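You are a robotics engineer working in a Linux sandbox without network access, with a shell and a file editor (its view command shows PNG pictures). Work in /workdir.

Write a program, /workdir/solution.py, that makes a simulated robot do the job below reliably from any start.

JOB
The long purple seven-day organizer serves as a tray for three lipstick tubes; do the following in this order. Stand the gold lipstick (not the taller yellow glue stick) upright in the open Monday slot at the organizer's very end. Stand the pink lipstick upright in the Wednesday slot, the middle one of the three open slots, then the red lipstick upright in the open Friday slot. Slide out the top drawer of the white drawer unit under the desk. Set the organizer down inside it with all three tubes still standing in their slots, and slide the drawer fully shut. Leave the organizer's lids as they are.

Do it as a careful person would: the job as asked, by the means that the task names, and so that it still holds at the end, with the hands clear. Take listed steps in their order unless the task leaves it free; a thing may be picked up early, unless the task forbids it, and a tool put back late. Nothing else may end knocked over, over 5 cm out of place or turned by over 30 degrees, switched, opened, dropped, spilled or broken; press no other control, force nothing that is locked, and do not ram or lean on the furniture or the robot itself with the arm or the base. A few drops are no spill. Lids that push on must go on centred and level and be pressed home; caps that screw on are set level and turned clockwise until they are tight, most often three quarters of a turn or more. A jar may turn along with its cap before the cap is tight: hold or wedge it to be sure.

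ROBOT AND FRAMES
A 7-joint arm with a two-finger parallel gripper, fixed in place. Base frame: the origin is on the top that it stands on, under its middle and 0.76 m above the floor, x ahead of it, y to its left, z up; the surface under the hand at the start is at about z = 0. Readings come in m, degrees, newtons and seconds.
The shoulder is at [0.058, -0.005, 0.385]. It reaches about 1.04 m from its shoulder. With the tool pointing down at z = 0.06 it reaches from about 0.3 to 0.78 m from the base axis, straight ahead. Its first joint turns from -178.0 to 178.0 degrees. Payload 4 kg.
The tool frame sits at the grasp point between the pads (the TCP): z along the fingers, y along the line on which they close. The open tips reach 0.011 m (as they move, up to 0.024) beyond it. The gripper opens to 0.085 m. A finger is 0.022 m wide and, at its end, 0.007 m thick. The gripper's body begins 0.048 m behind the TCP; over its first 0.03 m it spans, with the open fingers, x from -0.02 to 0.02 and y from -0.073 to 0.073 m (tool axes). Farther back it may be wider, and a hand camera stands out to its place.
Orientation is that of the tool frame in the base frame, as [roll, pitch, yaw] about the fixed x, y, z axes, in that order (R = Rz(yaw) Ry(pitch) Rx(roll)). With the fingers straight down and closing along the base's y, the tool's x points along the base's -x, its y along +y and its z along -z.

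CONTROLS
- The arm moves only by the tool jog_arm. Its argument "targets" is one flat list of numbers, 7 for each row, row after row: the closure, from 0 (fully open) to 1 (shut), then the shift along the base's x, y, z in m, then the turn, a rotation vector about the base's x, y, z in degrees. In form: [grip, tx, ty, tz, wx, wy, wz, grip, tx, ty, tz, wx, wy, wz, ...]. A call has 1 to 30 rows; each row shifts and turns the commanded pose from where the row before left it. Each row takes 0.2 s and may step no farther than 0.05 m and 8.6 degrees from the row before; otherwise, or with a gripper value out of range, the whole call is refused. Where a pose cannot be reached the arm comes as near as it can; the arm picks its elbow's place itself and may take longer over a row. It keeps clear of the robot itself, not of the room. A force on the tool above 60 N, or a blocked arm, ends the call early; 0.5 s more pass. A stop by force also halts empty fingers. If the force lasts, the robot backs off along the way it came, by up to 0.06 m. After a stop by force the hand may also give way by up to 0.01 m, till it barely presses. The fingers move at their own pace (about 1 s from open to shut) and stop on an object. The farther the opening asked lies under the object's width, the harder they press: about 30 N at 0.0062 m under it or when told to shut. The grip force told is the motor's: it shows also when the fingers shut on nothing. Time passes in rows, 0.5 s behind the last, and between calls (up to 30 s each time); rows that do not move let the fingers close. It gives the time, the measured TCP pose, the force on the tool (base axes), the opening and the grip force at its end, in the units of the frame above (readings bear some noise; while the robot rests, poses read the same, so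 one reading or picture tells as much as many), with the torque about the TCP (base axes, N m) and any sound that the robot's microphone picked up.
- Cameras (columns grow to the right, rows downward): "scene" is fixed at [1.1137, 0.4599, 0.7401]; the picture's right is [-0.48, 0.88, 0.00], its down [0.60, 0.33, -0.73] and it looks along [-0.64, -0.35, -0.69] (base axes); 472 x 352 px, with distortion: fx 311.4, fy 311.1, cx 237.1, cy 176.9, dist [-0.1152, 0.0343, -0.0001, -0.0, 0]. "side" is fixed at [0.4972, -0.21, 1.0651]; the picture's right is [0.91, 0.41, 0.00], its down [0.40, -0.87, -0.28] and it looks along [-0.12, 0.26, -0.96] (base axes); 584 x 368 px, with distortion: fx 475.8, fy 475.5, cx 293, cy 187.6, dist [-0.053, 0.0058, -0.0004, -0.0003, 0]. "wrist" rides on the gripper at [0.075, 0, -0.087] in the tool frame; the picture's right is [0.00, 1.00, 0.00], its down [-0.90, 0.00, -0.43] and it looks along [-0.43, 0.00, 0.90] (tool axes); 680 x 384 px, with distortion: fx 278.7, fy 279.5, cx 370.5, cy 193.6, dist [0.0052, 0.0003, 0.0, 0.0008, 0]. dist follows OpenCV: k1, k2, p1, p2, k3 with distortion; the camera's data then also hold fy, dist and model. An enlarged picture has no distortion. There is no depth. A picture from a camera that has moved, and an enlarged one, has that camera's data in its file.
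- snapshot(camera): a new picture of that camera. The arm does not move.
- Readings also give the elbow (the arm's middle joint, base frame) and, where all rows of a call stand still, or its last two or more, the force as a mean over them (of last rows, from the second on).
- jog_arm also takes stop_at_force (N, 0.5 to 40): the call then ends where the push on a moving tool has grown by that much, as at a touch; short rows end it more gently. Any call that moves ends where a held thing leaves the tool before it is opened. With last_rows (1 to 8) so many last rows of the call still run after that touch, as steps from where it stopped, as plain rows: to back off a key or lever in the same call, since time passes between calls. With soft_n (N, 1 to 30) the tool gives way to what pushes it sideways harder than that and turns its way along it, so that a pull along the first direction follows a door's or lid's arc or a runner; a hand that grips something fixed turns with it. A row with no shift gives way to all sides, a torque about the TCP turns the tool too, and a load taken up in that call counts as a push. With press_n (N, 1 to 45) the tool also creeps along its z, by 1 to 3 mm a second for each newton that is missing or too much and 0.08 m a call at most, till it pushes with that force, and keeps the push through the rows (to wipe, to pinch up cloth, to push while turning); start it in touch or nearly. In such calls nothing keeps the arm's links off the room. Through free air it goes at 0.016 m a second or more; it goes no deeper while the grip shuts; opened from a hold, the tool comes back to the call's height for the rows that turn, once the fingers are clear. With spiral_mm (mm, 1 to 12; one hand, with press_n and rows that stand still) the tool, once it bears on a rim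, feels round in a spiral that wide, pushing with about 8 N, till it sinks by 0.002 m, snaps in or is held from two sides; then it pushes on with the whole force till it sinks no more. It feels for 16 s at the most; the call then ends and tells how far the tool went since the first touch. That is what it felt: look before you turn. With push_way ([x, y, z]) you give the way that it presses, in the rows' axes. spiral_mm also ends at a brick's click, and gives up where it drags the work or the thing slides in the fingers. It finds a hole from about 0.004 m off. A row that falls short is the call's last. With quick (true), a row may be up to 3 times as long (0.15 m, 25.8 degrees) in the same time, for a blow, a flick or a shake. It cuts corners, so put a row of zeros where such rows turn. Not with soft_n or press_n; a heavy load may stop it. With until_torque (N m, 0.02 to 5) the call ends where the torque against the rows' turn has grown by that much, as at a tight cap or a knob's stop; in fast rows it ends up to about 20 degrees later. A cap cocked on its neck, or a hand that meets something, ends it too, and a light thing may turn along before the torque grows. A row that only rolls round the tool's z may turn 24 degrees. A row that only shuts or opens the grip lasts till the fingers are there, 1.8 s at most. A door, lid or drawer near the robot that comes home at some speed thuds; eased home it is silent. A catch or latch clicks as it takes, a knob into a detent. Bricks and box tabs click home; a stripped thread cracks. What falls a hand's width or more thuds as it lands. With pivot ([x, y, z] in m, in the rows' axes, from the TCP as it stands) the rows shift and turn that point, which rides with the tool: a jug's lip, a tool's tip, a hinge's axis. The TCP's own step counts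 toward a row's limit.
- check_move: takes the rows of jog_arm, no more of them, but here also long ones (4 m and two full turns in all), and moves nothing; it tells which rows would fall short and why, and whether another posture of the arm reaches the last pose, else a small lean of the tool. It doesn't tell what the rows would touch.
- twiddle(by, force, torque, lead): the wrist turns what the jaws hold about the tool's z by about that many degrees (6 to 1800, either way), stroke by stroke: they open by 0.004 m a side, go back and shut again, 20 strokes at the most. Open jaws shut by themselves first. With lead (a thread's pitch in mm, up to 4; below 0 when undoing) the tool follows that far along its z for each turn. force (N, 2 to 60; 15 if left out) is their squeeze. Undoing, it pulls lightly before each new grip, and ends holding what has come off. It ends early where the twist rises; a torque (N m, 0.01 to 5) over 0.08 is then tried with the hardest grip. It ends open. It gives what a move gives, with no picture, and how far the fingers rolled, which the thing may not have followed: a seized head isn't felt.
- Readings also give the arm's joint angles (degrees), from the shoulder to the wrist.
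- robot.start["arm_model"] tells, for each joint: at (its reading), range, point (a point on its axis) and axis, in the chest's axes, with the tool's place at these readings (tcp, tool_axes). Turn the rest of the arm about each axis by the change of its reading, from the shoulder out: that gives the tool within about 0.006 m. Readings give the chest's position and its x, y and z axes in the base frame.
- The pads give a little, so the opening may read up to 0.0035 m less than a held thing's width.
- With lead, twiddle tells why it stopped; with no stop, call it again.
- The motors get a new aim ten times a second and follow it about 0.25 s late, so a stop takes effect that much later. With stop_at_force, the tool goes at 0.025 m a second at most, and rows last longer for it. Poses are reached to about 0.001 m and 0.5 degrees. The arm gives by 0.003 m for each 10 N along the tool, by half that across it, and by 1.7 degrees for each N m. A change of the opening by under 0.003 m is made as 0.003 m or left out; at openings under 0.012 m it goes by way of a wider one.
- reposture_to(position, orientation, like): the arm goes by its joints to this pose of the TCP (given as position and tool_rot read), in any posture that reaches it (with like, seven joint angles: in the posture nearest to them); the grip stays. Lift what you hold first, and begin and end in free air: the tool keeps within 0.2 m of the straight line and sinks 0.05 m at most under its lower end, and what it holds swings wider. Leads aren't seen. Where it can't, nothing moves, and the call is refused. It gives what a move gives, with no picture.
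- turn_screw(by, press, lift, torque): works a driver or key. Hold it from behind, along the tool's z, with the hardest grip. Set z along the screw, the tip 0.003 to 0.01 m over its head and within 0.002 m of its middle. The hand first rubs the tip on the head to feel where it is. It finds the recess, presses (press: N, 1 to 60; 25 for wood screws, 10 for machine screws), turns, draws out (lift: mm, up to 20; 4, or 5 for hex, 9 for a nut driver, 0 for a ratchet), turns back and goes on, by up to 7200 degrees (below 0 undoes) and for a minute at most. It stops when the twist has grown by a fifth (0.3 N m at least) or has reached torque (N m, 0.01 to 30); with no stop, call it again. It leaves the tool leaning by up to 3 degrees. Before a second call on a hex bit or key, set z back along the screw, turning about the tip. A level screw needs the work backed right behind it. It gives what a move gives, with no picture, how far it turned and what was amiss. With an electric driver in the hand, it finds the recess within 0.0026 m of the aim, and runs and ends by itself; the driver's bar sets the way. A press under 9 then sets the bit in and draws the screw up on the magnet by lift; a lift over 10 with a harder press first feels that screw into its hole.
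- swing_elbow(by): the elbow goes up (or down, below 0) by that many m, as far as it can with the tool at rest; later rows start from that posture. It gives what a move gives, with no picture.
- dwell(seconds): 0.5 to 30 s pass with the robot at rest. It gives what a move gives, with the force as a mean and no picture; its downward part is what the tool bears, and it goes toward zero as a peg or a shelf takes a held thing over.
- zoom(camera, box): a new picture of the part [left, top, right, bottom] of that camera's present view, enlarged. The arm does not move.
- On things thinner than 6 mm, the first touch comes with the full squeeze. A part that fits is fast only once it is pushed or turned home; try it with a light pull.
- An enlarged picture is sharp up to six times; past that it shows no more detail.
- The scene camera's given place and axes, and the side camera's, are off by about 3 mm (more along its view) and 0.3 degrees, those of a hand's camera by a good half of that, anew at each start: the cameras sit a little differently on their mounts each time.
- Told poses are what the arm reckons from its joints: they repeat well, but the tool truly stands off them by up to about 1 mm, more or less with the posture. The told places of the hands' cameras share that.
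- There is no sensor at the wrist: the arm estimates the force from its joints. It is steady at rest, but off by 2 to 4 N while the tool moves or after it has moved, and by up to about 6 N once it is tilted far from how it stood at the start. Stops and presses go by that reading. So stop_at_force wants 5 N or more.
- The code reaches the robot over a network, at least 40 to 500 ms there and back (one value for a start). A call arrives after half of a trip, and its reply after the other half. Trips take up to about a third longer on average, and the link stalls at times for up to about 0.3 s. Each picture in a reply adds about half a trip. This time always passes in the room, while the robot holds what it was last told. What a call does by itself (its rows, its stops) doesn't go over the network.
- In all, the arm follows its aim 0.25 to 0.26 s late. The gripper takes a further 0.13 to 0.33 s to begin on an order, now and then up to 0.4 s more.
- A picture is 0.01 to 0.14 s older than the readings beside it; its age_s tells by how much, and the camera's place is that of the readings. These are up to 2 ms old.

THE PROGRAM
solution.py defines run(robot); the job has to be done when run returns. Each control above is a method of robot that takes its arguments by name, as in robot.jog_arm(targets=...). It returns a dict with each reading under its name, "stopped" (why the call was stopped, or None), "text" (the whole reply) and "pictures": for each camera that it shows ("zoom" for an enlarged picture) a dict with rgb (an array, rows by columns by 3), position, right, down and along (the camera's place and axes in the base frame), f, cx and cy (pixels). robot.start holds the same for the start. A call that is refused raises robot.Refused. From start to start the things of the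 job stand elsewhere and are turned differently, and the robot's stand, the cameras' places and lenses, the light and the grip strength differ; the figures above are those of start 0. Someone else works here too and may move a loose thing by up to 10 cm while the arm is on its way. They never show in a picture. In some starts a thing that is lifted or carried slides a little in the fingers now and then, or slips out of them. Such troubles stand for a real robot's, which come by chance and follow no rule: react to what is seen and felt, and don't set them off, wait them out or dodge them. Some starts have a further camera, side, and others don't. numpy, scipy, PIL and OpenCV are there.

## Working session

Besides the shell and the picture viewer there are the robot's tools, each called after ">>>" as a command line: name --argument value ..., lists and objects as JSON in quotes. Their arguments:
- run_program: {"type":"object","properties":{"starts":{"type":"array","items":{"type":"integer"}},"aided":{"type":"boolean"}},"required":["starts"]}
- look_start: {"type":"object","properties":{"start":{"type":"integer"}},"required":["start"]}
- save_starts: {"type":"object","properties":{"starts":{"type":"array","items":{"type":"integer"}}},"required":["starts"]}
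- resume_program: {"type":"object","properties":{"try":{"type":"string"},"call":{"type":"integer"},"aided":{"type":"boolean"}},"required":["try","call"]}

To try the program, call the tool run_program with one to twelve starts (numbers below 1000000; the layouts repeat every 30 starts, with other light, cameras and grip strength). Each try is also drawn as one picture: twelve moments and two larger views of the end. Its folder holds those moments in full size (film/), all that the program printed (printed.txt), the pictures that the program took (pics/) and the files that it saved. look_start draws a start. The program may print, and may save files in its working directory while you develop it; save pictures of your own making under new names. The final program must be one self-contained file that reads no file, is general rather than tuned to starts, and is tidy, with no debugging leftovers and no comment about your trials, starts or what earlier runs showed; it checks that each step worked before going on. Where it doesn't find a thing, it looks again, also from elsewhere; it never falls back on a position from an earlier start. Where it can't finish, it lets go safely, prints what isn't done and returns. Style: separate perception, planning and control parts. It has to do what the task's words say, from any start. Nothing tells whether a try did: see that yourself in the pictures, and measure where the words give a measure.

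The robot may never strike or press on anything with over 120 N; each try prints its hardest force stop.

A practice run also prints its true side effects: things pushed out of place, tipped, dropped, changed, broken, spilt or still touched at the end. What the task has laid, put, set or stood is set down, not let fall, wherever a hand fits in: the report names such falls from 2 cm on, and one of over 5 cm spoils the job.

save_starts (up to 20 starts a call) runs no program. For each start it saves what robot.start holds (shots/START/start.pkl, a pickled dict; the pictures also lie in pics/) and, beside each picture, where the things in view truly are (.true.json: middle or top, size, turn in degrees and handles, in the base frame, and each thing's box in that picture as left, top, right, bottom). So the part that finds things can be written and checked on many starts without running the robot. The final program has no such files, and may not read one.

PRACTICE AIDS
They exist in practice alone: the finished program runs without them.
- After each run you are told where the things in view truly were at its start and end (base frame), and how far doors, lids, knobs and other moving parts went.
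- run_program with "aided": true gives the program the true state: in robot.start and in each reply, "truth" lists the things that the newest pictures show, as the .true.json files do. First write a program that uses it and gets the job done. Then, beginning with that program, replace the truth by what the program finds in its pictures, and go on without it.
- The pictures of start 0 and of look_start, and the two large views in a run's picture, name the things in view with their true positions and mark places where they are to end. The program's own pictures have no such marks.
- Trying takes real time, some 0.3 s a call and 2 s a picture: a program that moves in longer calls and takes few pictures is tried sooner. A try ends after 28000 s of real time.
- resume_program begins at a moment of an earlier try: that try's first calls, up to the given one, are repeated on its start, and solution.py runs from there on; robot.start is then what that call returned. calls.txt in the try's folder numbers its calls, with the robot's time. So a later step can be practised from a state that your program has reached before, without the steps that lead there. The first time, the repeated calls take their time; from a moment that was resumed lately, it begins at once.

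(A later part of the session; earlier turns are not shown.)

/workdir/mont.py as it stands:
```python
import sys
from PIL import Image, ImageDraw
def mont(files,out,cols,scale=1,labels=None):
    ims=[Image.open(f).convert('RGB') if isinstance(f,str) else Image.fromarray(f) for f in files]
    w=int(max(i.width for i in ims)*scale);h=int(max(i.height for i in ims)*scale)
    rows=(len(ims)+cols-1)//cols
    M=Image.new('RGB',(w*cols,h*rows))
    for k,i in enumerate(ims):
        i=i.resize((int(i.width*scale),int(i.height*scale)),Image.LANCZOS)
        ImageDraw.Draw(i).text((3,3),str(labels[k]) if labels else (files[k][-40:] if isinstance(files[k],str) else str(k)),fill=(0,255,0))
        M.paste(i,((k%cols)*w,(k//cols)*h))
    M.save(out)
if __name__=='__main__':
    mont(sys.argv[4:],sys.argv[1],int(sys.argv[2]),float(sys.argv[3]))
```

>>> run_program --starts '[0]' --aided true

```text
start 0: the program ran to its end; ended at 11 s after 16 calls; force stops 0; side effects: none; picture: runs/003_start0/film.png
truly, at the start (base frame, m): lipstick middle [0.39, -0.05, 0.033], turned 0.0 degrees; pill organizer Monday cell top [0.525, 0.034, 0.004], turned 24.0 degrees; lipstick middle [0.55, -0.06, 0.033], turned 0.0 degrees; pill organizer Wednesday cell top [0.582, 0.059, 0.004], turned 24.0 degrees; lipstick middle [0.37, 0.04, 0.033], turned 0.0 degrees; pill organizer Friday cell top [0.638, 0.085, 0.004], turned 24.0 degrees; desk top drawer middle [0.665, -0.13, -0.171], slid to 0.0 (shut 0.0, open 0.447); pill organizer middle [0.61, 0.072, 0.01], turned 24.0 degrees; lipstick cap middle [0.37, 0.04, 0.052], turned 0.0 degrees; pill organizer monday lid middle [0.511, 0.065, 0.039], turned to 125.0 degrees (shut 0.0, open 125.0); pill organizer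 wednesday lid middle [0.568, 0.09, 0.039], turned to 125.0 degrees (shut 0.0, open 125.0); lipstick cap middle [0.39, -0.05, 0.052], turned 0.0 degrees; pill organizer tuesday lid middle [0.555, 0.044, 0.022], turned to -0.0 degrees (shut 0.0, open 125.0); lipstick cap middle [0.55, -0.06, 0.052], turned 0.0 degrees; pill organizer friday lid middle [0.624, 0.116, 0.039], turned to 125.0 degrees (shut 0.0, open 125.0); pill organizer thursday lid middle [0.611, 0.069, 0.022], turned to -0.0 degrees (shut 0.0, open 125.0)
truly, at the end (base frame, m): pill organizer Monday cell top [0.525, 0.034, 0.004], turned 24.0 degrees; lipstick middle [0.55, -0.06, 0.033], turned 0.0 degrees; pill organizer Wednesday cell top [0.582, 0.059, 0.004], turned 24.0 degrees; lipstick middle [0.37, 0.04, 0.033], turned 0.0 degrees; pill organizer Friday cell top [0.638, 0.085, 0.004], turned 24.0 degrees; desk top drawer middle [0.665, -0.13, -0.171], slid to 0.0 (shut 0.0, open 0.447); pill organizer middle [0.61, 0.072, 0.01], turned 24.0 degrees; pill organizer wednesday lid middle [0.568, 0.09, 0.039], turned to 125.0 degrees (shut 0.0, open 125.0); pill organizer monday lid middle [0.511, 0.065, 0.039], turned to 125.0 degrees (shut 0.0, open 125.0); pill organizer friday lid middle [0.624, 0.116, 0.039], turned to 125.0 degrees (shut 0.0, open 125.0); pill organizer tuesday lid middle [0.555, 0.044, 0.022], turned to -0.0 degrees (shut 0.0, open 125.0); pill organizer thursday lid middle [0.611, 0.069, 0.022], turned to -0.0 degrees (shut 0.0, open 125.0); pill organizer saturday lid middle [0.668, 0.095, 0.022], turned to -0.0 degrees (shut 0.0, open 125.0); lipstick cap middle [0.55, -0.06, 0.052], turned 0.0 degrees; pill organizer sunday lid middle [0.696, 0.107, 0.022], turned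 to -0.0 degrees (shut 0.0, open 125.0); lipstick cap middle [0.37, 0.04, 0.052], turned 0.0 degrees
truly, parts that move: desk top drawer slides from 0 (shut) to 447 (open) mm: 0 at the start, 0 to 0 on the way, 0 at the end; pill organizer monday lid turns from 0 (shut) to 125 (open) degrees: 125 at the start, 125 to 125 on the way, 125 at the end; pill organizer wednesday lid turns from 0 (shut) to 125 (open) degrees: 125 at the start, 125 to 125 on the way, 125 at the end; pill organizer tuesday lid turns from 0 (shut) to 125 (open) degrees: -0 at the start, -0 to -0 on the way, -0 at the end; pill organizer friday lid turns from 0 (shut) to 125 (open) degrees: 125 at the start, 125 to 125 on the way, 125 at the end; pill organizer thursday lid turns from 0 (shut) to 125 (open) degrees: -0 at the start, -0 to -0 on the way, -0 at the end; pill organizer saturday lid turns from 0 (shut) to 125 (open) degrees: -0 at the start, -0 to -0 on the way, -0 at the end; pill organizer sunday lid turns from 0 (shut) to 125 (open) degrees: -0 at the start, -0 to -0 on the way, -0 at the end
04], 'size': [0.022, 0.028], 'yaw': 24.0}, {'name': 'desk top drawer', 'centre': [0.665, -0.13, -0.171], 'handles': [[0.665, 0.144, -0.138]], 'moves': 'slides', 'axis': [0.0, 1.0, 0.0], 'now': 0.0, 'shut_open': [0.0, 0.447]}, {'name': 'pill organizer', 'centre': [0.61, 0.072, 0.01], 'size': [0.217, 0.04, 0.02], 'yaw': 24.0, 'tilt': 0, 'foot_top_z': [0.0, 0.02]}, {'name': 'pill organizer wednesday lid', 'centre': [0.568, 0.09, 0.039], 'handles': [[0.563, 0.101, 0.056]], 'moves': 'turns', 'axis': [-0.91, -0.41, 0.0], 'pivot': [0.574, 0.078, 0.021], 'now': 125.0, 'shut_open': [0.0, 125.0]}, {'name': 'pill organizer monday lid', 'centre': [0.511, 0.065, 0.039], 'handles': [[0.506, 0.076, 0.056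]], 'moves': 'turns', 'axis': [-0.91, -0.41, 0.0], 'pivot': [0.517, 0.052, 0.021], 'now': 125.0, 'shut_open': [0.0, 125.0]}, {'name': 'pill organizer friday lid', 'centre': [0.624, 0.116, 0.039], 'handles': [[0.619, 0.127, 0.056]], 'moves': 'turns', 'axis': [-0.91, -0.41, 0.0], 'pivot': [0.63, 0.103, 0.021], 'now': 125.0, 'shut_open': [0.0, 125.0]}, {'name': 'pill organizer tuesday lid', 'centre': [0.555, 0.044, 0.022], 'handles': [[0.563, 0.025, 0.022]], 'moves': 'turns', 'axis': [-0.91, -0.41, 0.0], 'pivot': [0.545, 0.065, 0.021], 'now': -0.0, 'shut_open': [0.0, 125.0]}, {'name': 'pill organizer thursday lid', 'centre': [0.611, 0.069, 0.022], 'handles': [[0.62, 0.05, 0.022]], 'moves': 'turns', 'axis': [-0.91, -0.41, 0.0], 'pivot': [0.602, 0.09, 0.021], 'now': -0.0, 'shut_open': [0.0, 125.0]}, {'name': 'lipstick cap', 'centre': [0.55, -0.06, 0.052], 'size': [0.022, 0.022, 0.046], 'yaw': 0.0, 'tilt': 0, 'foot_top_z': [0.029, 0.075]}, {'name': 'pill organizer saturday lid', 'centre': [0.668, 0.095, 0.022], 'handles': [[0.676, 0.076, 0.022]], 'moves': 'turns', 'axis': [-0.91, -0.41, 0.0], 'pivot': [0.658, 0.116, 0.021], 'now': -0.0, 'shut_open': [0.0, 125.0]}, {'name': 'pill organizer sunday lid', 'centre': [0.696, 0.107, 0.022], 'handles': [[0.705, 0.088, 0.022]], 'moves': 'turns', 'axis': [-0.91, -0.41, 0.0], 'pivot': [0.687, 0.128, 0.021], 'now': -0.0, 'shut_open': [0.0, 125.0]}], 'pictures': {}}
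go [0.56 0.02 0.14] -> [0.5709, 0.0424, 0.1513] [177.0, 8.6, -127.8] [-37.0, 89.0, -99.6, 93.8, 86.0, 90.7, 175.2] None [] 8.5
go [0.56 0.3  0.14] -> [0.5694, 0.0647, 0.1497] [177.6, 7.9, -124.6] [-33.0, 92.7, -104.4, 93.7, 90.1, 96.5, 175.1] None [] 9.5
go [0.6 0.3 0. ] -> [0.5705, 0.0779, 0.1396] [178.4, 5.2, -122.7] [-29.7, 92.3, -102.2, 92.1, 90.7, 97.0, 175.2] None [] 10.3
```

```bash
cd /workdir; ls runs runs/003_start0 runs/003_start0/pics; sed -E "s/'truth': \[.*\], 'pictures'/'pictures'/" runs/003_start0/printed.txt | cut -c1-900; cat runs/003_start0/calls.txt | cut -c1-200
```

```text
runs:
003_start0

runs/003_start0:
calls.txt
film
film.png
pics
printed.txt
solution.py

runs/003_start0/pics:
000_scene.json
000_scene.png
000_side.json
000_side.png
000_wrist.json
000_wrist.png
003_wrist.json
003_wrist.png
004_zoom.json
004_zoom.png
005_zoom.json
005_zoom.png
006_zoom.json
006_zoom.png
007_zoom.json
007_zoom.png
014_zoom.json
014_zoom.png
018_zoom.json
018_zoom.png
['Refused', 'start']
go [0.58 0.06 0.16] -> [0.5802, 0.0601, 0.1611] [179.9, -0.2, -156.3] [-16.2, 52.1, -40.7, 87.5, 38.7, 55.4, 167.4] None [] 2.7
time: 2.7
position: [0.5802, 0.0601, 0.1611]
tool_rot: [179.9, -0.2, -156.3]
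ft_force: [-1.1, -0.9, 0.0]
wrist_torque: [0.31, -0.42, -0.06]
gripper_width: 0.0852
finger_force: 0.0
joint angles: [-16.2, 52.1, -40.7, 87.5, 38.7, 55.4, 167.4]
elbow: [0.3739, -0.0991, 0.647]
joints allow a turn about the tool's z of: [360.0, -20.0]
chest position: [-0.0002, 0.0, 0.3846]
chest axes: [[1.0, 0.0, 0.0], [0.0, 1.0, 0.0], [0.0, 0.0, 1.0]]
dict_keys(['stopped', 'text', 'time', 'position', 'tool_rot', 'ft_force', 'wrist_torque', 'gripper_width', 'finger_force', 'joint angles', 'elbow', "joints allow a turn about the tool's z of", 'chest position', 'chest axes', 'truth', 'pictures'])
time: 4.4
position: [0.5801, 0.06, 0.161]
tool_rot: [179.9, -0.2, -156.3]
ft_force: [-1.1, -1.0, -0.1]
mean force: [-1.16, -1.0, -0.07]
wrist_torque: [0.33, -0.44, -0.07]
gripper_width: 0.0852
finger_force: 0.1
joint angles: [-16.2, 52.1, -40.7, 87.5, 38.7, 55.4, 167.4]
elbow: [0.3739, -0.0991, 0.647]
chest position: [-0.0002, 0.0, 0.3846]
chest axes: [[1.0, 0.0, 0.0], [0.0, 1.0, 0.0], [0.0, 0.0, 1.0]]
taken dict_keys(['stopped', 'text', 'taken', 'truth', 'pictures'])
1.93 times; it has an f, cx and cy of its own dict_keys(['stopped', 'text', '1.93 times; it has an f, cx and cy of its own', 'truth', 'pictures']) {'position': array([0.5119, 0.0299, 0.249 ]), 'right': array([-0.4018,  0.9157, -0.    ]), 'down': array([0.8277, 0.3632, 0.4278]), 'along': array([ 0.3917,  0.1719, -0.9039]), 'f': 538.8, 'cx': 341.1, 'cy': 333.9, 'age_s': 0.023, 'rgb': (385, 680, 3)}
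{'position': array([0.5119, 0.0299, 0.249 ]), 'right': array([-0.4018,  0.9157, -0.    ]), 'down': array([0.8277, 0.3633, 0.4278]), 'along': array([ 0.3917,  0.1719, -0.9039]), 'f': 280.8, 'cx': 370.9, 'cy': 194.0, 'age_s': 0.026, 'rgb': (385, 680, 3)}
{'position': array([0.5119, 0.0299, 0.249 ]), 'right': array([-0.4018,  0.9157, -0.    ]), 'down': array([0.8277, 0.3633, 0.4278]), 'along': array([ 0.3917,  0.1718, -0.9039]), 'f': 280.9, 'cx': 340.6, 'cy': 194.0, 'age_s': 0.019, 'rgb': (385, 680, 3)}
{'position': array([1.1137, 0.4599, 0.7401]), 'right': array([-0.4751,  0.8799,  0.    ]), 'down': array([ 0.6046,  0.3265, -0.7265]), 'along': array([-0.6393, -0.3452, -0.6871]), 'f': 744.6, 'cx': 303.7, 'cy': -55.6, 'age_s': 0.027, 'rgb': (351, 472, 3)}
{'stopped': None, 'text': 'would fall short: row 1 (row 1: joint 7 at its end (1 is at the shoulder); short by 0.237 m and 0.0 degrees; no clear posture reaches the last pose from here)', 'would fall short': 'row 1 (row 1: joint 7 at its end (1 is at the shoulder); short by 0.237 m and 0.0 degrees; no clear posture reaches the last pose from here)', 'pictures': {}}
{'stopped': None, 'text': 'every row is in reach', 'every row is in reach': '', 'pictures': {}}
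{'stopped': None, 'text': 'every row is in reach', 'every row is in reach': '', 'pictures': {}}
{'stopped': None, 'text': 'would fall short: row 1 (row 1: joint 7 at its end (1 is at the shoulder); short by 0.001 m and 58.0 degrees; another posture of the arm reaches the last pose)', 'would fall short': 'row 1 (row 1: joint 7 at its end (1 is at the shoulder); short by 0.001 m and 58.0 degrees; another posture of the arm reaches the last pose)', 'pictures': {}}
go [0.56 0.02 0.14] -> [0.5709, 0.0424, 0.1513] [177.0, 8.6, -127.8] [-37.0, 89.0, -99.6, 93.8, 86.0, 90.7, 175.2] None [] 8.5
go [0.56 0.3  0.14] -> [0.5694, 0.0647, 0.1497] [177.6, 7.9, -124.6] [-33.0, 92.7, -104.4, 93.7, 90.1, 96.5, 175.1] None [] 9.5
go [0.6 0.3 0. ] -> [0.5705, 0.0779, 0.1396] [178.4, 5.2, -122.7] [-29.7, 92.3, -102.2, 92.1, 90.7, 97.0, 175.2] None [] 10.3
1 2.7 s jog_arm
2 4.4 s dwell
3 4.5 s snapshot
4 4.6 s zoom
5 4.8 s zoom
6 5.0 s zoom
7 5.1 s zoom
8 5.3 s check_move
9 5.4 s check_move
10 5.5 s check_move
11 5.6 s check_move
12 8.5 s jog_arm
13 8.6 s zoom
14 9.5 s jog_arm
15 10.3 s jog_arm
16 10.4 s zoom
```

```bash
cd /workdir; python3 mont.py /tmp/a.png 2 1.4 runs/003_start0/pics/{004,006,007,014}_zoom.png
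```

```text
(no output)
```

View /tmp/a.png

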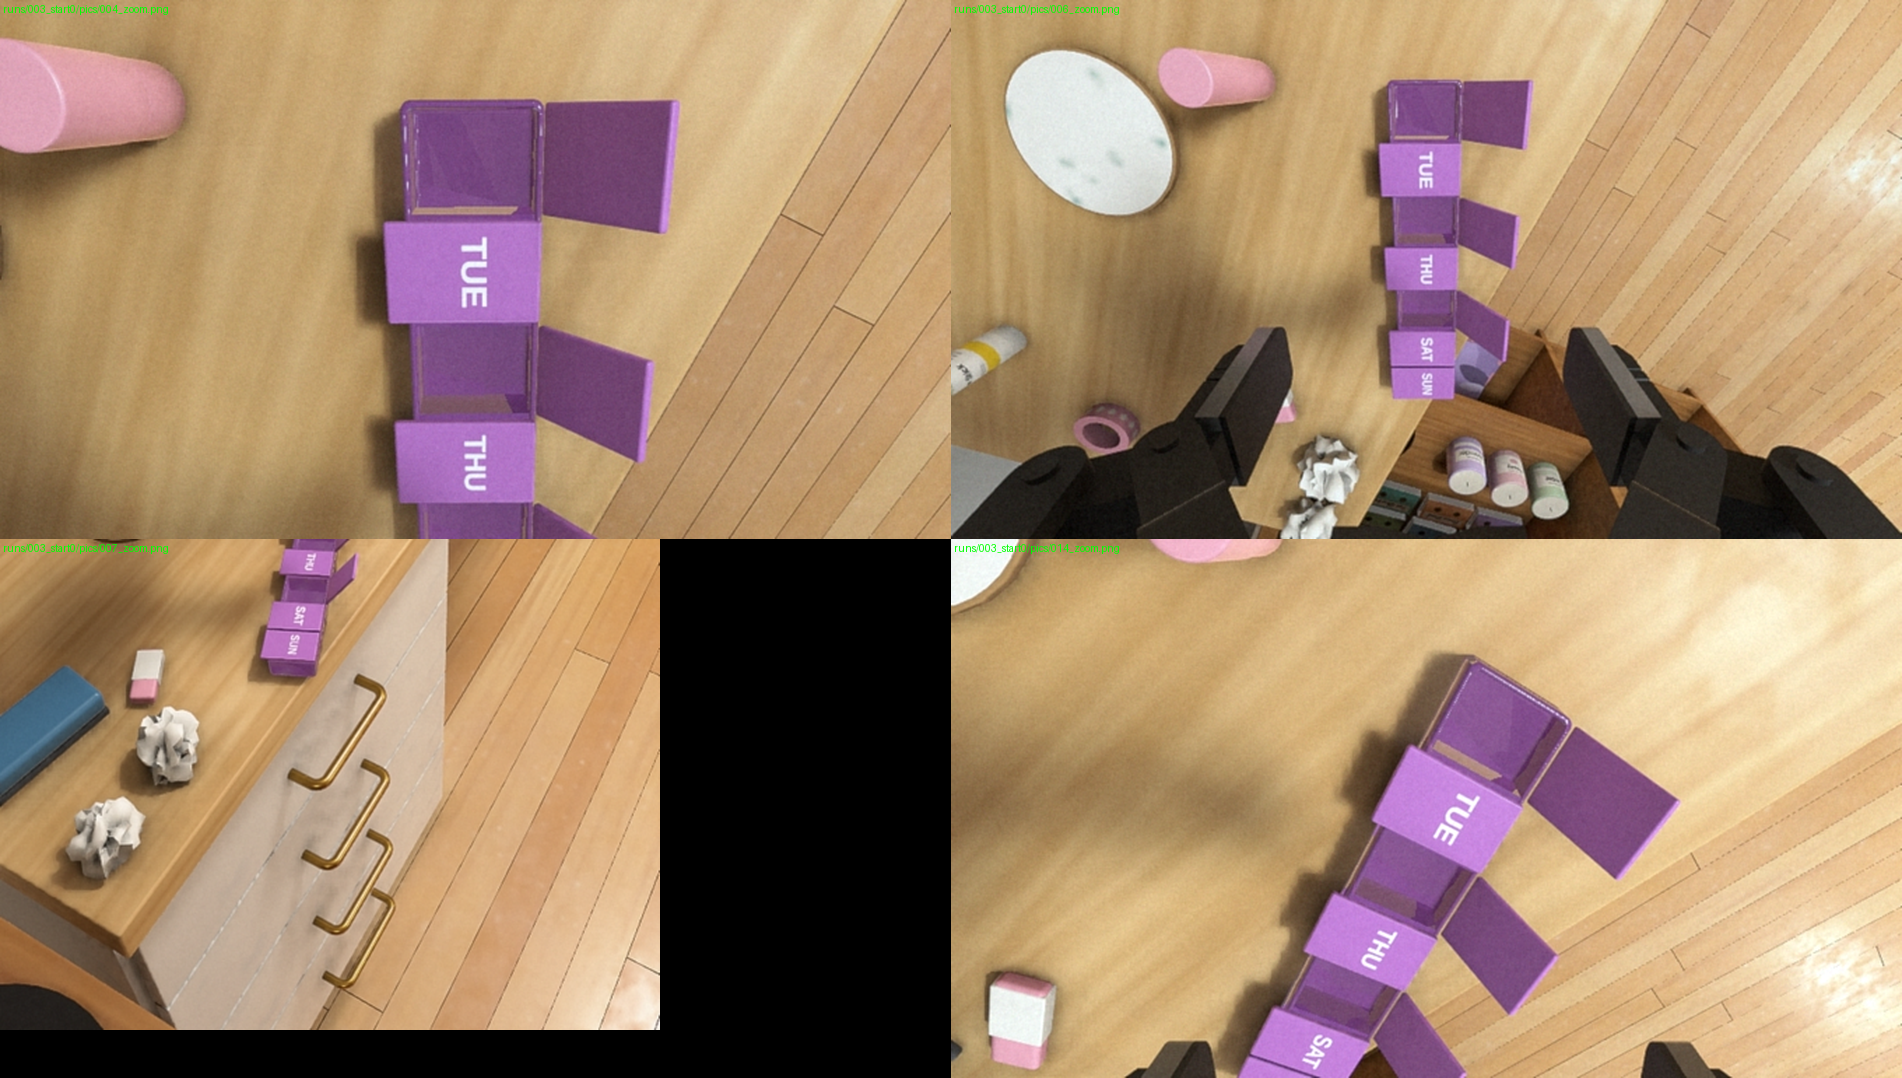

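```bash
mkdir -p /workdir/parts /workdir/dev; cd /workdir; cat > parts/10_geometry.py <<'E'
# ------------------------------------------------------------------ geometry

UP = np.array([0.0, 0.0, 1.0])


def unit(v):
    v = np.asarray(v, float)
    return v / np.linalg.norm(v)


def heading(angle):
    """Level unit vector at `angle` (degrees) from the base's x."""
    a = np.radians(angle)
    return np.array([np.cos(a), np.sin(a), 0.0])


def bearing(v):
    return float(np.degrees(np.arctan2(v[1], v[0])))


def wrap(angle):
    return (angle + 180.0) % 360.0 - 180.0


def turn(axis, degrees):
    return Rotation.from_rotvec(unit(axis) * np.radians(degrees)).as_matrix()


def rotvec(matrix):
    return Rotation.from_matrix(matrix).as_rotvec()


def angle_between(a, b):
    return float(np.degrees(np.arccos(np.clip(unit(a) @ unit(b), -1.0, 1.0))))


def tool_axes(yaw, lean=0.0):
    """Fingers down with the camera toward `yaw`; `lean` swings the tips toward the camera's side."""
    x = heading(yaw)
    axes = np.column_stack([x, np.cross(-UP, x), -UP])
    return turn(axes[:, 1], lean) @ axes


class Pose:
    """A rigid placement: position p and axes R (as columns)."""

    def __init__(self, p, R=None):
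        self.p = np.array(p, float)
        self.R = np.eye(3) if R is None else np.array(R, float)

    def __matmul__(self, other):
        return Pose(self.apply(other.p), self.R @ other.R)

    def apply(self, points):
        return np.asarray(points, float) @ self.R.T + self.p

    def local(self, points):
        return (np.asarray(points, float) - self.p) @ self.R

    def inverse(self):
        return Pose(-self.p @ self.R, self.R.T)

    def shifted(self, shift):
        return Pose(self.p + shift, self.R)

    def toward(self, other, share):
        step = Rotation.from_rotvec(share * rotvec(other.R @ self.R.T)).as_matrix()
        return Pose(self.p + share * (other.p - self.p), step @ self.R)

    def gap(self, other):
        """Distance (m) and angle (degrees) to another pose."""
        return (float(np.linalg.norm(other.p - self.p)),
                float(np.degrees(np.linalg.norm(rotvec(other.R @ self.R.T)))))

    @property
    def yaw(self):
        return bearing(self.R[:, 0])

    @property
    def tilt(self):
        return angle_between(self.R[:, 2], UP)


def level_pose(x, y, z, yaw):
    return Pose([x, y, z], turn(UP, yaw))
E
cat > parts/00_head.py <<'E'
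"""Stand three lipsticks in a pill organizer and put the organizer away in the top drawer."""

import itertools

import cv2
import numpy as np
from scipy import ndimage
from scipy.optimize import least_squares
from scipy.spatial.transform import Rotation
E
cat > parts/50_kinematics.py <<'E'
# ------------------------------------------------------------------ planning: the arm

class Kinematics:
    """The arm's joint model, for choosing postures that are in reach and off the joint ends."""

    def __init__(self, start):
        model = start["arm_model"]
        chest = Pose(start["chest position"], np.array(start["chest axes"]).T)
        self.zero = np.radians(model["at"])
        self.limits = np.radians(model["range"])
        self.points = chest.apply(model["point"])
        self.axes = np.array([unit(chest.R @ a) for a in model["axis"]])
        axes = Rotation.from_matrix(np.array(model["tool_axes"]).T).as_matrix()
        self.tool = chest @ Pose(model["tcp"], axes)
        self.skews = [np.cross(np.eye(3), a) for a in self.axes]

    def forward(self, q):
        """The tool's pose, and each joint's point and axis, at joint angles q (radians)."""
        R, p = np.eye(3), np.zeros(3)
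        points, axes = np.empty((7, 3)), np.empty((7, 3))
        for i, (change, K) in enumerate(zip(q - self.zero, self.skews)):
            points[i], axes[i] = R @ self.points[i] + p, R @ self.axes[i]
            R = R @ (np.eye(3) + np.sin(change) * K + (1 - np.cos(change)) * K @ K)
            p = points[i] - R @ self.points[i]
        return Pose(R @ self.tool.p + p, R @ self.tool.R), points, axes

    def solve(self, pose, q, centring=0.0, steps=60):
        """Joint angles near q that reach the pose, or None; `centring` draws the elbow up."""
        q = np.array(q, float)
        for step in range(steps):
            tool, points, axes = self.forward(q)
            error = np.r_[pose.p - tool.p, 0.3 * rotvec(pose.R @ tool.R.T)]
            miss = np.linalg.norm(error)
            pull = centring if step < 12 else 0.0
            if miss < 3e-4 and not pull:
                return q
            J = np.vstack([np.cross(axes, tool.p - points).T, 0.3 * axes.T])
            inverse = J.T @ np.linalg.inv(J @ J.T + (1e-5 + 0.02 * miss) * np.eye(6))
            change = inverse @ error
            if pull:
                change += (np.eye(7) - inverse @ J) @ (-pull * q * [0, 0, 1, 0, 0, 0, 0])
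            q = np.clip(q + change / max(1.0, np.abs(change).max() / 0.5), *self.limits.T)
        return None

    def slack(self, q):
        """Degrees left to the nearest joint end; a nearly straight elbow counts as an end."""
        room = np.minimum(q - self.limits[:, 0], self.limits[:, 1] - q)
        room[3] = min(room[3], q[3] - np.radians(10))
        return float(np.degrees(room.min()))

    def posture(self, pose):
        """The elbow-up posture for a pose that keeps farthest off the joint ends, or None."""
        wrist = pose.p - 0.31 * pose.R[:, 2]
        swing = bearing(wrist)
        roll = np.clip(wrap(pose.yaw - swing), -170, 170)
        seeds = ([swing, 45, 0, 80, 0, 55, roll], [swing, 70, 0, 50, 90, 60, 0], [swing, 70, 0, 50, -90, 60, 0])
        for seed in seeds:
            q = self.solve(pose, np.radians(seed), centring=0.5)
            if q is not None:
                return q
        return None

    def follow(self, q, poses):
        """Track straight moves through the poses: the last joint angles and the least slack on the way."""
        slack, here = self.slack(q), self.forward(q)[0]
        for pose in poses:
            distance, angle = here.gap(pose)
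            count = int(max(distance / 0.06, angle / 20)) + 1
            for k in range(1, count + 1):
                q = self.solve(here.toward(pose, k / count), q, steps=25)
                if q is None:
                    return None, -1.0
                slack = min(slack, self.slack(q))
            here = pose
        return q, slack
E
cat > dev/common.py <<'E'
import glob,json,pickle,sys,os
import numpy as np
from PIL import Image
sys.path.insert(0,'/workdir')
from mont import mont
def load_parts(g):
    for f in sorted(glob.glob('/workdir/parts/*.py')):
        exec(compile(open(f).read(),f,'exec'),g)
def loadpic(path):
    path=path.replace('.png','')
    d=json.load(open(path+'.json'))
    d={k:(np.array(v) if isinstance(v,list) else v) for k,v in d.items()}
    d['rgb']=np.array(Image.open(path+'.png').convert('RGB'))
    return d
def start(s): return pickle.load(open(f'/workdir/shots/{s}/start.pkl','rb'))
def truth(s):
    T={}
    for f in glob.glob(f'/workdir/shots/{s}/pics/*.true.json'):
        for t in json.load(open(f))['things']:
            T.setdefault(t['name'],[])
            if t.get('centre',t.get('top')) not in [u.get('centre',u.get('top')) for u in T[t['name']]]: T[t['name']].append(t)
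    return T
def onplane(p,uv,n,d):
    r=p['along']+p['right']*(uv[0]-p['cx'])/p['f']+p['down']*(uv[1]-p['cy'])/p['f']
    n=np.array(n,float); return p['position']+r*(d-n@p['position'])/(n@r)
np.set_printoptions(precision=4,suppress=True,linewidth=160)
E
cat > dev/m1.py <<'E'
from common import *
load_parts(globals())
p=loadpic('/workdir/runs/003_start0/pics/004_zoom')
O=level_pose(0.61,0.072,0,24)
def q(uv,z): return O.local(onplane(p,np.array(uv)/1.4-0.15,UP,z))
for n,uv,z in [('tue',(384.5,222),.023),('tue',(541,222),.023),('tue',(388.5,322.5),.023),('tue',(539,322.5),.023),('thu',(395.5,422),.023),('thu',(535,422),.023),('thu',(398,502.5),.023),('mon out',(401,101),.02),('mon out',(543,101),.02),('lid tip',(679,100),.058),('lid tip',(666,233),.058)]: print(n,q(uv,z))
p=loadpic('/workdir/runs/003_start0/pics/007_zoom')
def q(uv,n,d): return onplane(p,(np.array(uv)-[0,539])/1.4,n,d)
print('handle',[q(u,UP,-0.138) for u in [(357,679),(383,690),(320,785),(291,775)]])
print('handle y',[q(u,[0,1,0],0.144) for u in [(383,690),(320,785),(386,775),(332,864),(389,845),(342,929),(392,903),(346,983)]])
print('desk',[q(u,UP,0) for u in [(128,937),(415,540),(0,865)]], q((128,957),[0,1,0],0.135))
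print('front',[q(u,[0,1,0],0.112) for u in [(447,545),(446,660),(444,740),(140,948),(168,1005),(420,560)]])
K=Kinematics(start(0))
import time
st=start(5); print(K.forward(np.radians(st['joint angles']))[0].p,st['position'])
print(K.forward(np.zeros(7))[1],K.forward(np.zeros(7))[0].p)
t=time.time()
for x in (0.7,0.74,0.76,0.78):
  for z in (0.2,0.06,-0.2):
    q=K.posture(Pose([x,0,z],tool_axes(90))); print(x,z,None if q is None else np.degrees(q).round())
print(time.time()-t)
E
cd dev; python3 m1.py
```

```text
tue [-0.078  -0.0255  0.023 ]
tue [-0.0778  0.0195  0.023 ]
tue [-0.0487 -0.026   0.023 ]
tue [-0.0485  0.0197  0.023 ]
thu [-0.0162 -0.0255  0.023 ]
thu [-0.016   0.0194  0.023 ]
thu [ 0.0131 -0.0262  0.023 ]
mon out [-0.1092 -0.0195  0.02  ]
mon out [-0.109   0.0193  0.02  ]
lid tip [-0.1087  0.0473  0.058 ]
lid tip [-0.0795  0.0473  0.058 ]
handle [array([ 0.6093,  0.1098, -0.138 ]), array([ 0.6082,  0.1393, -0.138 ]), array([ 0.7255,  0.14  , -0.138 ]), array([ 0.7297,  0.1108, -0.138 ])]
handle y [array([ 0.6157,  0.144 , -0.125 ]), array([ 0.7304,  0.144 , -0.127 ]), array([ 0.6179,  0.144 , -0.282 ]), array([ 0.7283,  0.144 , -0.287 ]), array([ 0.6189,  0.144 , -0.4401]), array([ 0.7259,  0.144 , -0.4502]), array([ 0.6187,  0.144 , -0.5985]), array([ 0.7318,  0.144 , -0.5952])]
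desk [array([0.9481, 0.1352, 0.    ]), array([0.5263, 0.1317, 0.    ]), array([0.9522, 0.0185, 0.    ])] [ 0.9543  0.135  -0.0211]
front [array([ 0.4184,  0.112 , -0.123 ]), array([ 0.4143,  0.112 , -0.3425]), array([ 0.4147,  0.112 , -0.5272]), array([ 0.9315,  0.112 , -0.0837]), array([ 0.9303,  0.112 , -0.2062]), array([ 0.4808,  0.112 , -0.0854])]
[0.5387 0.2056 0.2867] [0.5389, 0.2055, 0.2869]
[[ 0.0598  0.      0.2563]
 [ 0.0598 -0.0053  0.3846]
 [ 0.0598 -0.0117  0.595 ]
 [ 0.0598 -0.0054  0.8054]
 [ 0.0598  0.001   1.0138]
 [ 0.0598  0.0012  1.1198]
 [ 0.0598  0.0013  1.2873]] [0.0597 0.0014 1.4293]
0.7 0.2 [-0. 56.  0. 56. -0. 69. 90.]
0.7 0.06 [-0. 66.  0. 60. -0. 54. 90.]
0.7 -0.2 [-0. 97.  0. 38. -0. 45. 90.]
0.74 0.2 [-0. 63.  0. 40. -0. 77. 90.]
0.74 0.06 [-0. 72.  0. 45. -0. 63. 90.]
0.74 -0.2 [ -0. 109.   0.   7.  -0.  64.  90.]
0.76 0.2 [-0. 67.  0. 30. -0. 83. 90.]
0.76 0.06 [-0. 76.  0. 36. -0. 68. 90.]
0.76 -0.2 None
0.78 0.2 [-0. 75.  0. 12. -0. 93. 90.]
0.78 0.06 [-0. 81.  0. 23. -0. 75. 90.]
0.78 -0.2 None
0.11319613456726074
```

```bash
cd /workdir/dev; cat > m2.py <<'E'
from common import *
load_parts(globals())
K=Kinematics(start(0))
def axes(pitch,skew):
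    z=np.array([0,-np.cos(np.radians(pitch)),-np.sin(np.radians(pitch))])
    x=np.array([1.,0,0]); y=np.cross(z,x)
    return turn(y,skew)@np.column_stack([x,y,z])
for hx in (0.665,0.765):
  print('hx',hx)
  for pitch in (20,35,45,55,65):
    row=[]
    for skew in (15,30,40,50,60):
        R=axes(pitch,skew)
        P=lambda d:Pose([hx-0.025,0.14+d,-0.138],R)
        q=K.posture(P(0)); best=None
        if q is not None:
            for d in np.arange(0,0.45,0.01):
                q=K.solve(P(d),q,centring=0.2)
                if q is None or K.slack(q)<5: break
                best=(round(d,2),np.degrees(q).round().astype(int).tolist())
        row.append(best[0] if best else None)
    print(pitch,[None if r is None else float(r) for r in row],best)
E
python3 m2.py
```

```text
hx 0.665
20 [None, 0.01, 0.07, 0.12, 0.16] (np.float64(0.16), [55, 120, 0, 25, 90, 78, -72])
35 [0.01, 0.1, 0.15, 0.19, 0.22] (np.float64(0.22), [57, 118, 0, 21, 85, 73, -78])
45 [0.07, 0.15, 0.2, 0.23, 0.26] (np.float64(0.26), [58, 117, 0, 18, 82, 69, -82])
55 [0.14, 0.21, 0.25, 0.27, 0.29] (np.float64(0.29), [59, 114, 0, 21, -99, -64, 89])
65 [0.2, 0.26, 0.29, 0.32, 0.33] (np.float64(0.33), [60, 115, -1, 16, -101, -61, 84])
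hx 0.765
20 [None, None, None, 0.02, 0.07] (np.float64(0.07), [41, 120, 0, 24, 102, 70, -72])
35 [None, None, 0.05, 0.1, 0.14] (np.float64(0.14), [44, 118, 0, 21, 94, 64, -78])
45 [None, 0.05, 0.1, 0.15, 0.18] (np.float64(0.18), [46, 116, -1, 20, 91, 60, -83])
55 [None, 0.11, 0.16, 0.19, 0.22] (np.float64(0.22), [47, 115, -1, 18, -92, -56, 92])
65 [0.06, 0.16, 0.21, 0.24, 0.25] (np.float64(0.25), [48, 113, -1, 21, -92, -52, 82])
```

```bash
cd /workdir; cat > parts/70_arm.py <<'E'
# ------------------------------------------------------------------ control: the arm

class Trouble(Exception):
    """A step did not work out."""


class Arm:
    """Moves the tool along eased straight lines and keeps the latest reading."""

    def __init__(self, robot):
        self.robot = robot
        self.reading = robot.start
        self.model = Kinematics(robot.start)
        self.closure = 0.0

    @property
    def pose(self):
        axes = Rotation.from_euler("xyz", self.reading["tool_rot"], degrees=True).as_matrix()
        return Pose(self.reading["position"], axes)

    @property
    def joints(self):
        return np.radians(self.reading["joint angles"])

    @property
    def width(self):
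        return self.reading["gripper_width"]

    @property
    def force(self):
        return np.array(self.reading["ft_force"])

    def _jog(self, rows, **options):
        targets = [float(v) for row in rows for v in (self.closure, *row)]
        self.reading = self.robot.jog_arm(targets=targets, **options)
        return self.reading["stopped"]

    def move(self, goal, speed=0.2, spin=38.0, ramp=2, **options):
        """Go straight to the goal (m/s, degrees/s); returns why the move stopped early, or None."""
        here = self.pose
        distance, angle = here.gap(goal)
        needed = max(distance / (0.2 * speed), angle / (0.2 * spin), 1.0)
        count = int(np.ceil(needed))
        while True:
            shares = np.minimum(np.minimum(np.arange(count) + 1, count - np.arange(count)), ramp) / ramp
            if shares.sum() / shares.max() >= needed:
                break
            count += 1
        whole = np.r_[goal.p - here.p, np.degrees(rotvec(goal.R @ here.R.T))]
        rows = np.outer(shares / shares.sum(), whole)
        for part in np.array_split(rows, int(np.ceil(count / 30))):
            stopped = self._jog(part, **options)
            if stopped:
                return stopped
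        return None

    def set_width(self, width):
        self.closure = float(np.clip(1.0 - width / MAX_OPENING, 0.0, 1.0))
        self._jog(np.zeros((2, 6)))

    def reposture(self, goal, q):
        angles = Rotation.from_matrix(goal.R).as_euler("xyz", degrees=True)
        self.reading = self.robot.reposture_to(position=goal.p.tolist(), orientation=angles.tolist(),
                                               like=np.degrees(q).tolist())
E
cat > parts/05_const.py <<'E'

MAX_OPENING = 0.085
E
cat > build.sh <<'E'
#!/bin/bash
# build.sh [dev main]  -> solution.py
cd /workdir
python3 - "$@" <<'P'
import sys,glob
files=sorted(glob.glob('parts/*.py'))+sys.argv[1:]
open('solution.py','w').write('\n\n\n'.join(open(f).read().strip('\n') for f in files)+'\n')
P
python3 -m py_compile solution.py && wc -l solution.py
E
chmod +x build.sh
cat > dev/e2.py <<'E'
def log(a,tag=''):
    r=a.reading
    print(tag,r['time'],r['position'],r['tool_rot'],'F',r['ft_force'],'w',r['gripper_width'],r['finger_force'],np.round(r['joint angles']).astype(int).tolist(),r['stopped'],[l for l in r['text'].split('\n') if 'sound' in l or 'heard' in l],[t['now'] for t in r.get('truth',[]) if 'drawer' in t['name']])
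def run(robot):
    a=Arm(robot)
    T={t['name']:t for t in robot.start['truth']}
    d=T['desk top drawer']; out=unit(d['axis']); h=np.array(d['handles'][0])-0.004*out
    along=np.cross(out,UP)
    def axes(pitch,skew):
        z=-np.cos(np.radians(pitch))*out-np.sin(np.radians(pitch))*UP
        y=np.cross(z,along)
        return turn(y,skew)@np.column_stack([along,y,z])
    R=axes(42,52)
    g=Pose(h-0.02*along-0.008*R[:,2],R)
    hi=Pose(h-0.15*along+0.12*out+0.40*UP,tool_axes(bearing(along)))
    q=a.model.posture(hi); print(np.degrees(q))
    a.reposture(hi,q); log(a,'repo')
    robot.snapshot(camera='wrist')
    back=unit(np.cross(along,R[:,1]))
    back*=np.sign(back@out)
    a.move(g.shifted(0.1*back-0.03*along+0.2*UP)); log(a,'pre0')
    a.move(g.shifted(0.08*back-0.03*along)); log(a,'pre')
    robot.snapshot(camera='wrist')
    for w in (0.06,0.045,0.03):
        a.set_width(w); log(a,f'w{w}')
    a.move(g.shifted(0.03*back)); log(a,'pre2')
    a.move(g,speed=0.03,stop_at_force=8); log(a,'at')
    robot.snapshot(camera='wrist')
    a.set_width(0); log(a,'shut')
    robot.snapshot(camera='wrist')
    for k in range(6):
        a.move(a.pose.shifted(0.022*out),speed=0.04); log(a,'pull')
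    robot.snapshot(camera='scene')
    a.set_width(0.03); log(a,'open')
    a.move(a.pose.shifted(0.03*back-0.02*along),speed=0.05); log(a,'back')
    a.move(a.pose.shifted(0.2*UP-0.05*along)); log(a,'up')
    a.set_width(0.085)
    a.move(Pose(h-0.08*along+0.06*out+0.24*UP,tool_axes(bearing(along),30))); log(a,'view')
    robot.snapshot(camera='wrist'); robot.snapshot(camera='scene'); robot.snapshot(camera='side')
E
./build.sh dev/e2.py
```

```text
283 solution.py
```

>>> run_program --starts '[1]' --aided true

```text
start 1: the program ran to its end; ended at 51 s after 28 calls; force stops 0; side effects: none; picture: runs/004_start1/film.png
truly, at the start (base frame, m): lipstick middle [0.49, -0.05, 0.033], turned 0.0 degrees; pill organizer Monday cell top [0.632, 0.11, 0.004], turned -13.0 degrees; lipstick middle [0.65, -0.06, 0.033], turned 0.0 degrees; pill organizer Wednesday cell top [0.693, 0.096, 0.004], turned -13.0 degrees; lipstick middle [0.47, 0.04, 0.033], turned 0.0 degrees; pill organizer Friday cell top [0.753, 0.082, 0.004], turned -13.0 degrees; desk top drawer middle [0.765, -0.13, -0.171], slid to 0.0 (shut 0.0, open 0.447); pill organizer middle [0.723, 0.089, 0.01], turned -13.0 degrees; badge press lever middle [0.43, -0.207, 0.117], turned to -0.0 degrees (shut 0.0, open 21.0); seal embosser lever middle [0.58, -0.168, 0.046], turned to -0.0 degrees (shut 0.0, open 7.0); badge press middle [0.43, -0.25, 0.07], turned 180.0 degrees; lipstick cap middle [0.49, -0.05, 0.052], turned 0.0 degrees; seal embosser middle [0.58, -0.19, 0.02], turned 180.0 degrees; lipstick cap middle [0.65, -0.06, 0.052], turned 0.0 degrees; heat press start button middle [0.625, -0.338, 0.017], slid to -0.0 (shut 0.0, open 0.002); silver ring middle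 [0.47, -0.365, 0.004], turned -180.0 degrees
truly, at the end (base frame, m): lipstick middle [0.65, -0.06, 0.033], turned 0.0 degrees; pill organizer Wednesday cell top [0.693, 0.096, 0.004], turned -13.0 degrees; lipstick middle [0.47, 0.04, 0.033], turned 0.0 degrees; pill organizer Friday cell top [0.753, 0.082, 0.004], turned -13.0 degrees; desk top drawer middle [0.765, -0.018, -0.171], slid to 0.1126 (shut 0.0, open 0.447); pill organizer middle [0.723, 0.089, 0.01], turned -13.0 degrees; pill organizer wednesday lid middle [0.7, 0.129, 0.039], turned to 125.0 degrees (shut 0.0, open 125.0); pill organizer monday lid middle [0.64, 0.143, 0.039], turned to 125.0 degrees (shut 0.0, open 125.0); pill organizer friday lid middle [0.761, 0.115, 0.039], turned to 125.0 degrees (shut 0.0, open 125.0); pill organizer tuesday lid middle [0.662, 0.1, 0.022], turned to -0.0 degrees (shut 0.0, open 125.0); pill organizer thursday lid middle [0.722, 0.086, 0.022], turned to -0.0 degrees (shut 0.0, open 125.0); pill organizer saturday lid middle [0.783, 0.072, 0.022], turned to -0.0 degrees (shut 0.0, open 125.0); pill organizer sunday lid middle [0.813, 0.065, 0.022], turned to -0.0 degrees (shut 0.0, open 125.0); lipstick cap middle [0.65, -0.06, 0.052], turned 0.0 degrees; lipstick cap middle [0.47, 0.04, 0.052], turned 0.0 degrees; crumpled paper middle [0.919, 0.076, 0.023], turned 40.0 degrees
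truly, parts that move: desk top drawer slides from 0 (shut) to 447 (open) mm: 0 at the start, 0 to 112.6 on the way, 112.6 at the end; badge press lever turns from 0 (shut) to 21 (open) degrees: -0 at the start, -0 to -0 on the way, -0 at the end; seal embosser lever turns from 0 (shut) to 7 (open) degrees: -0 at the start, -0 to -0 on the way, -0 at the end; heat press start button slides from 0 (shut) to 2 (open) mm: -0 at the start, -0 to -0 on the way, -0 at the end; pill organizer monday lid turns from 0 (shut) to 125 (open) degrees: 125 at the start, 125 to 125 on the way, 125 at the end; pill organizer wednesday lid turns from 0 (shut) to 125 (open) degrees: 125 at the start, 125 to 125 on the way, 125 at the end; pill organizer tuesday lid turns from 0 (shut) to 125 (open) degrees: -0 at the start, -0 to -0 on the way, -0 at the end; pill organizer friday lid turns from 0 (shut) to 125 (open) degrees: 125 at the start, 125 to 125 on the way, 125 at the end
0 [25, 48, 0, 59, 0, 73, -25] None [] [0.0]
pre0 10.4 [0.7089, 0.2183, 0.1333] [119.2, -32.1, 43.5] F [-2.1, 1.3, 1.0] w 0.0852 0.1 [68, 80, 50, 84, 43, 24, -74] None [] [0.0]
pre 13.5 [0.7092, 0.2036, -0.0804] [119.2, -32.1, 43.4] F [-2.8, 1.1, 0.3] w 0.0852 0.1 [64, 105, 49, 64, 37, 28, -84] None [] [0.0]
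w0.06 16.4 [0.7091, 0.2025, -0.0818] [119.0, -31.9, 43.5] F [-2.5, 1.8, 1.0] w 0.0604 0.1 [64, 106, 49, 64, 37, 29, -84] None [] [0.0]
w0.045 18.3 [0.7091, 0.2025, -0.0818] [119.0, -31.9, 43.5] F [-2.4, 1.9, 0.9] w 0.0452 0.0 [64, 106, 49, 64, 37, 29, -84] None [] [0.0]
w0.03 20.1 [0.7092, 0.2028, -0.0809] [119.0, -31.9, 43.5] F [-2.0, 2.7, 0.6] w 0.0304 0.1 [64, 106, 49, 64, 37, 29, -84] None [] [0.0]
pre2 21.5 [0.7392, 0.1665, -0.1148] [118.9, -31.9, 43.5] F [-1.9, 1.9, -0.7] w 0.0304 0.0 [58, 111, 51, 58, 37, 28, -85] None [] [0.0]
at 23.8 [0.7379, 0.1431, -0.1348] [119.0, -31.9, 43.5] F [-2.3, 3.0, 1.3] w 0.0304 0.1 [58, 114, 53, 57, 37, 26, -87] None [] [0.0]
shut 26.5 [0.7376, 0.1447, -0.1362] [119.3, -31.8, 43.6] F [-0.9, 3.8, 2.2] w 0.0108 33.8 [58, 114, 53, 58, 37, 25, -87] None [] [-0.0]
pull 28.7 [0.7376, 0.147, -0.1362] [118.9, -31.1, 43.1] F [-1.7, -13.0, 1.4] w 0.0108 34.4 [57, 113, 52, 56, 37, 28, -85] None [] [0.0018]
pull 30.4 [0.7377, 0.1685, -0.136] [118.9, -30.8, 42.7] F [-1.8, -14.8, 1.2] w 0.0108 33.6 [56, 112, 49, 52, 36, 32, -82] None [] [0.0234]
pull 32.1 [0.738, 0.1911, -0.1359] [119.0, -30.7, 42.6] F [-3.5, -13.4, 2.2] w 0.0108 33.8 [56, 112, 48, 47, 35, 36, -79] None [] [0.0458]
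pull 33.8 [0.7379, 0.2122, -0.1357] [119.1, -30.6, 42.3] F [-3.9, -13.9, 2.3] w 0.0108 33.7 [55, 112, 46, 42, 34, 41, -76] None [] [0.0669]
pull 35.5 [0.7378, 0.2352, -0.1358] [119.1, -30.5, 42.3] F [-5.4, -14.4, 4.3] w 0.0108 33.9 [54, 113, 44, 36, 33, 46, -73] None [] [0.0899]
pull 37.2 [0.7378, 0.258, -0.1357] [119.1, -30.5, 42.3] F [-6.3, -14.4, 4.7] w 0.0108 33.5 [53, 114, 44, 28, 32, 51, -70] None [] [0.1125]
open 40.1 [0.7379, 0.2578, -0.1357] [119.3, -30.5, 42.4] F [-2.0, -0.5, 0.2] w 0.0304 0.1 [53, 114, 43, 29, 32, 50, -70] None [] [0.1126]
back 42.0 [0.7175, 0.2986, -0.1146] [119.1, -31.7, 43.7] F [-2.6, 0.3, -0.4] w 0.0304 0.1 [58, 111, 43, 32, 32, 51, -71] None [] [0.1126]
up 44.4 [0.6678, 0.2978, 0.0847] [119.2, -31.7, 43.7] F [-1.0, 1.4, -0.8] w 0.0304 0.0 [73, 84, 45, 74, 36, 36, -71] None [] [0.1126]
view 49.0 [0.6846, 0.2008, 0.1033] [-179.7, -30.0, -0.1] F [-1.2, 1.4, -0.2] w 0.0852 0.0 [30, 54, 11, 94, 32, 7, -56] None [] [0.1126]
```

```bash
cd /workdir; ls runs/004_start1/pics | grep png | tr '\n' ' '; python3 mont.py /tmp/a.png 3 0.95 $(ls runs/004_start1/pics/*.png | grep -v /000)
```

```text
000_scene.png 000_side.png 000_wrist.png 003_wrist.png 007_wrist.png 014_wrist.png 017_wrist.png 026_scene.png 033_wrist.png 034_scene.png 035_side.png 
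```

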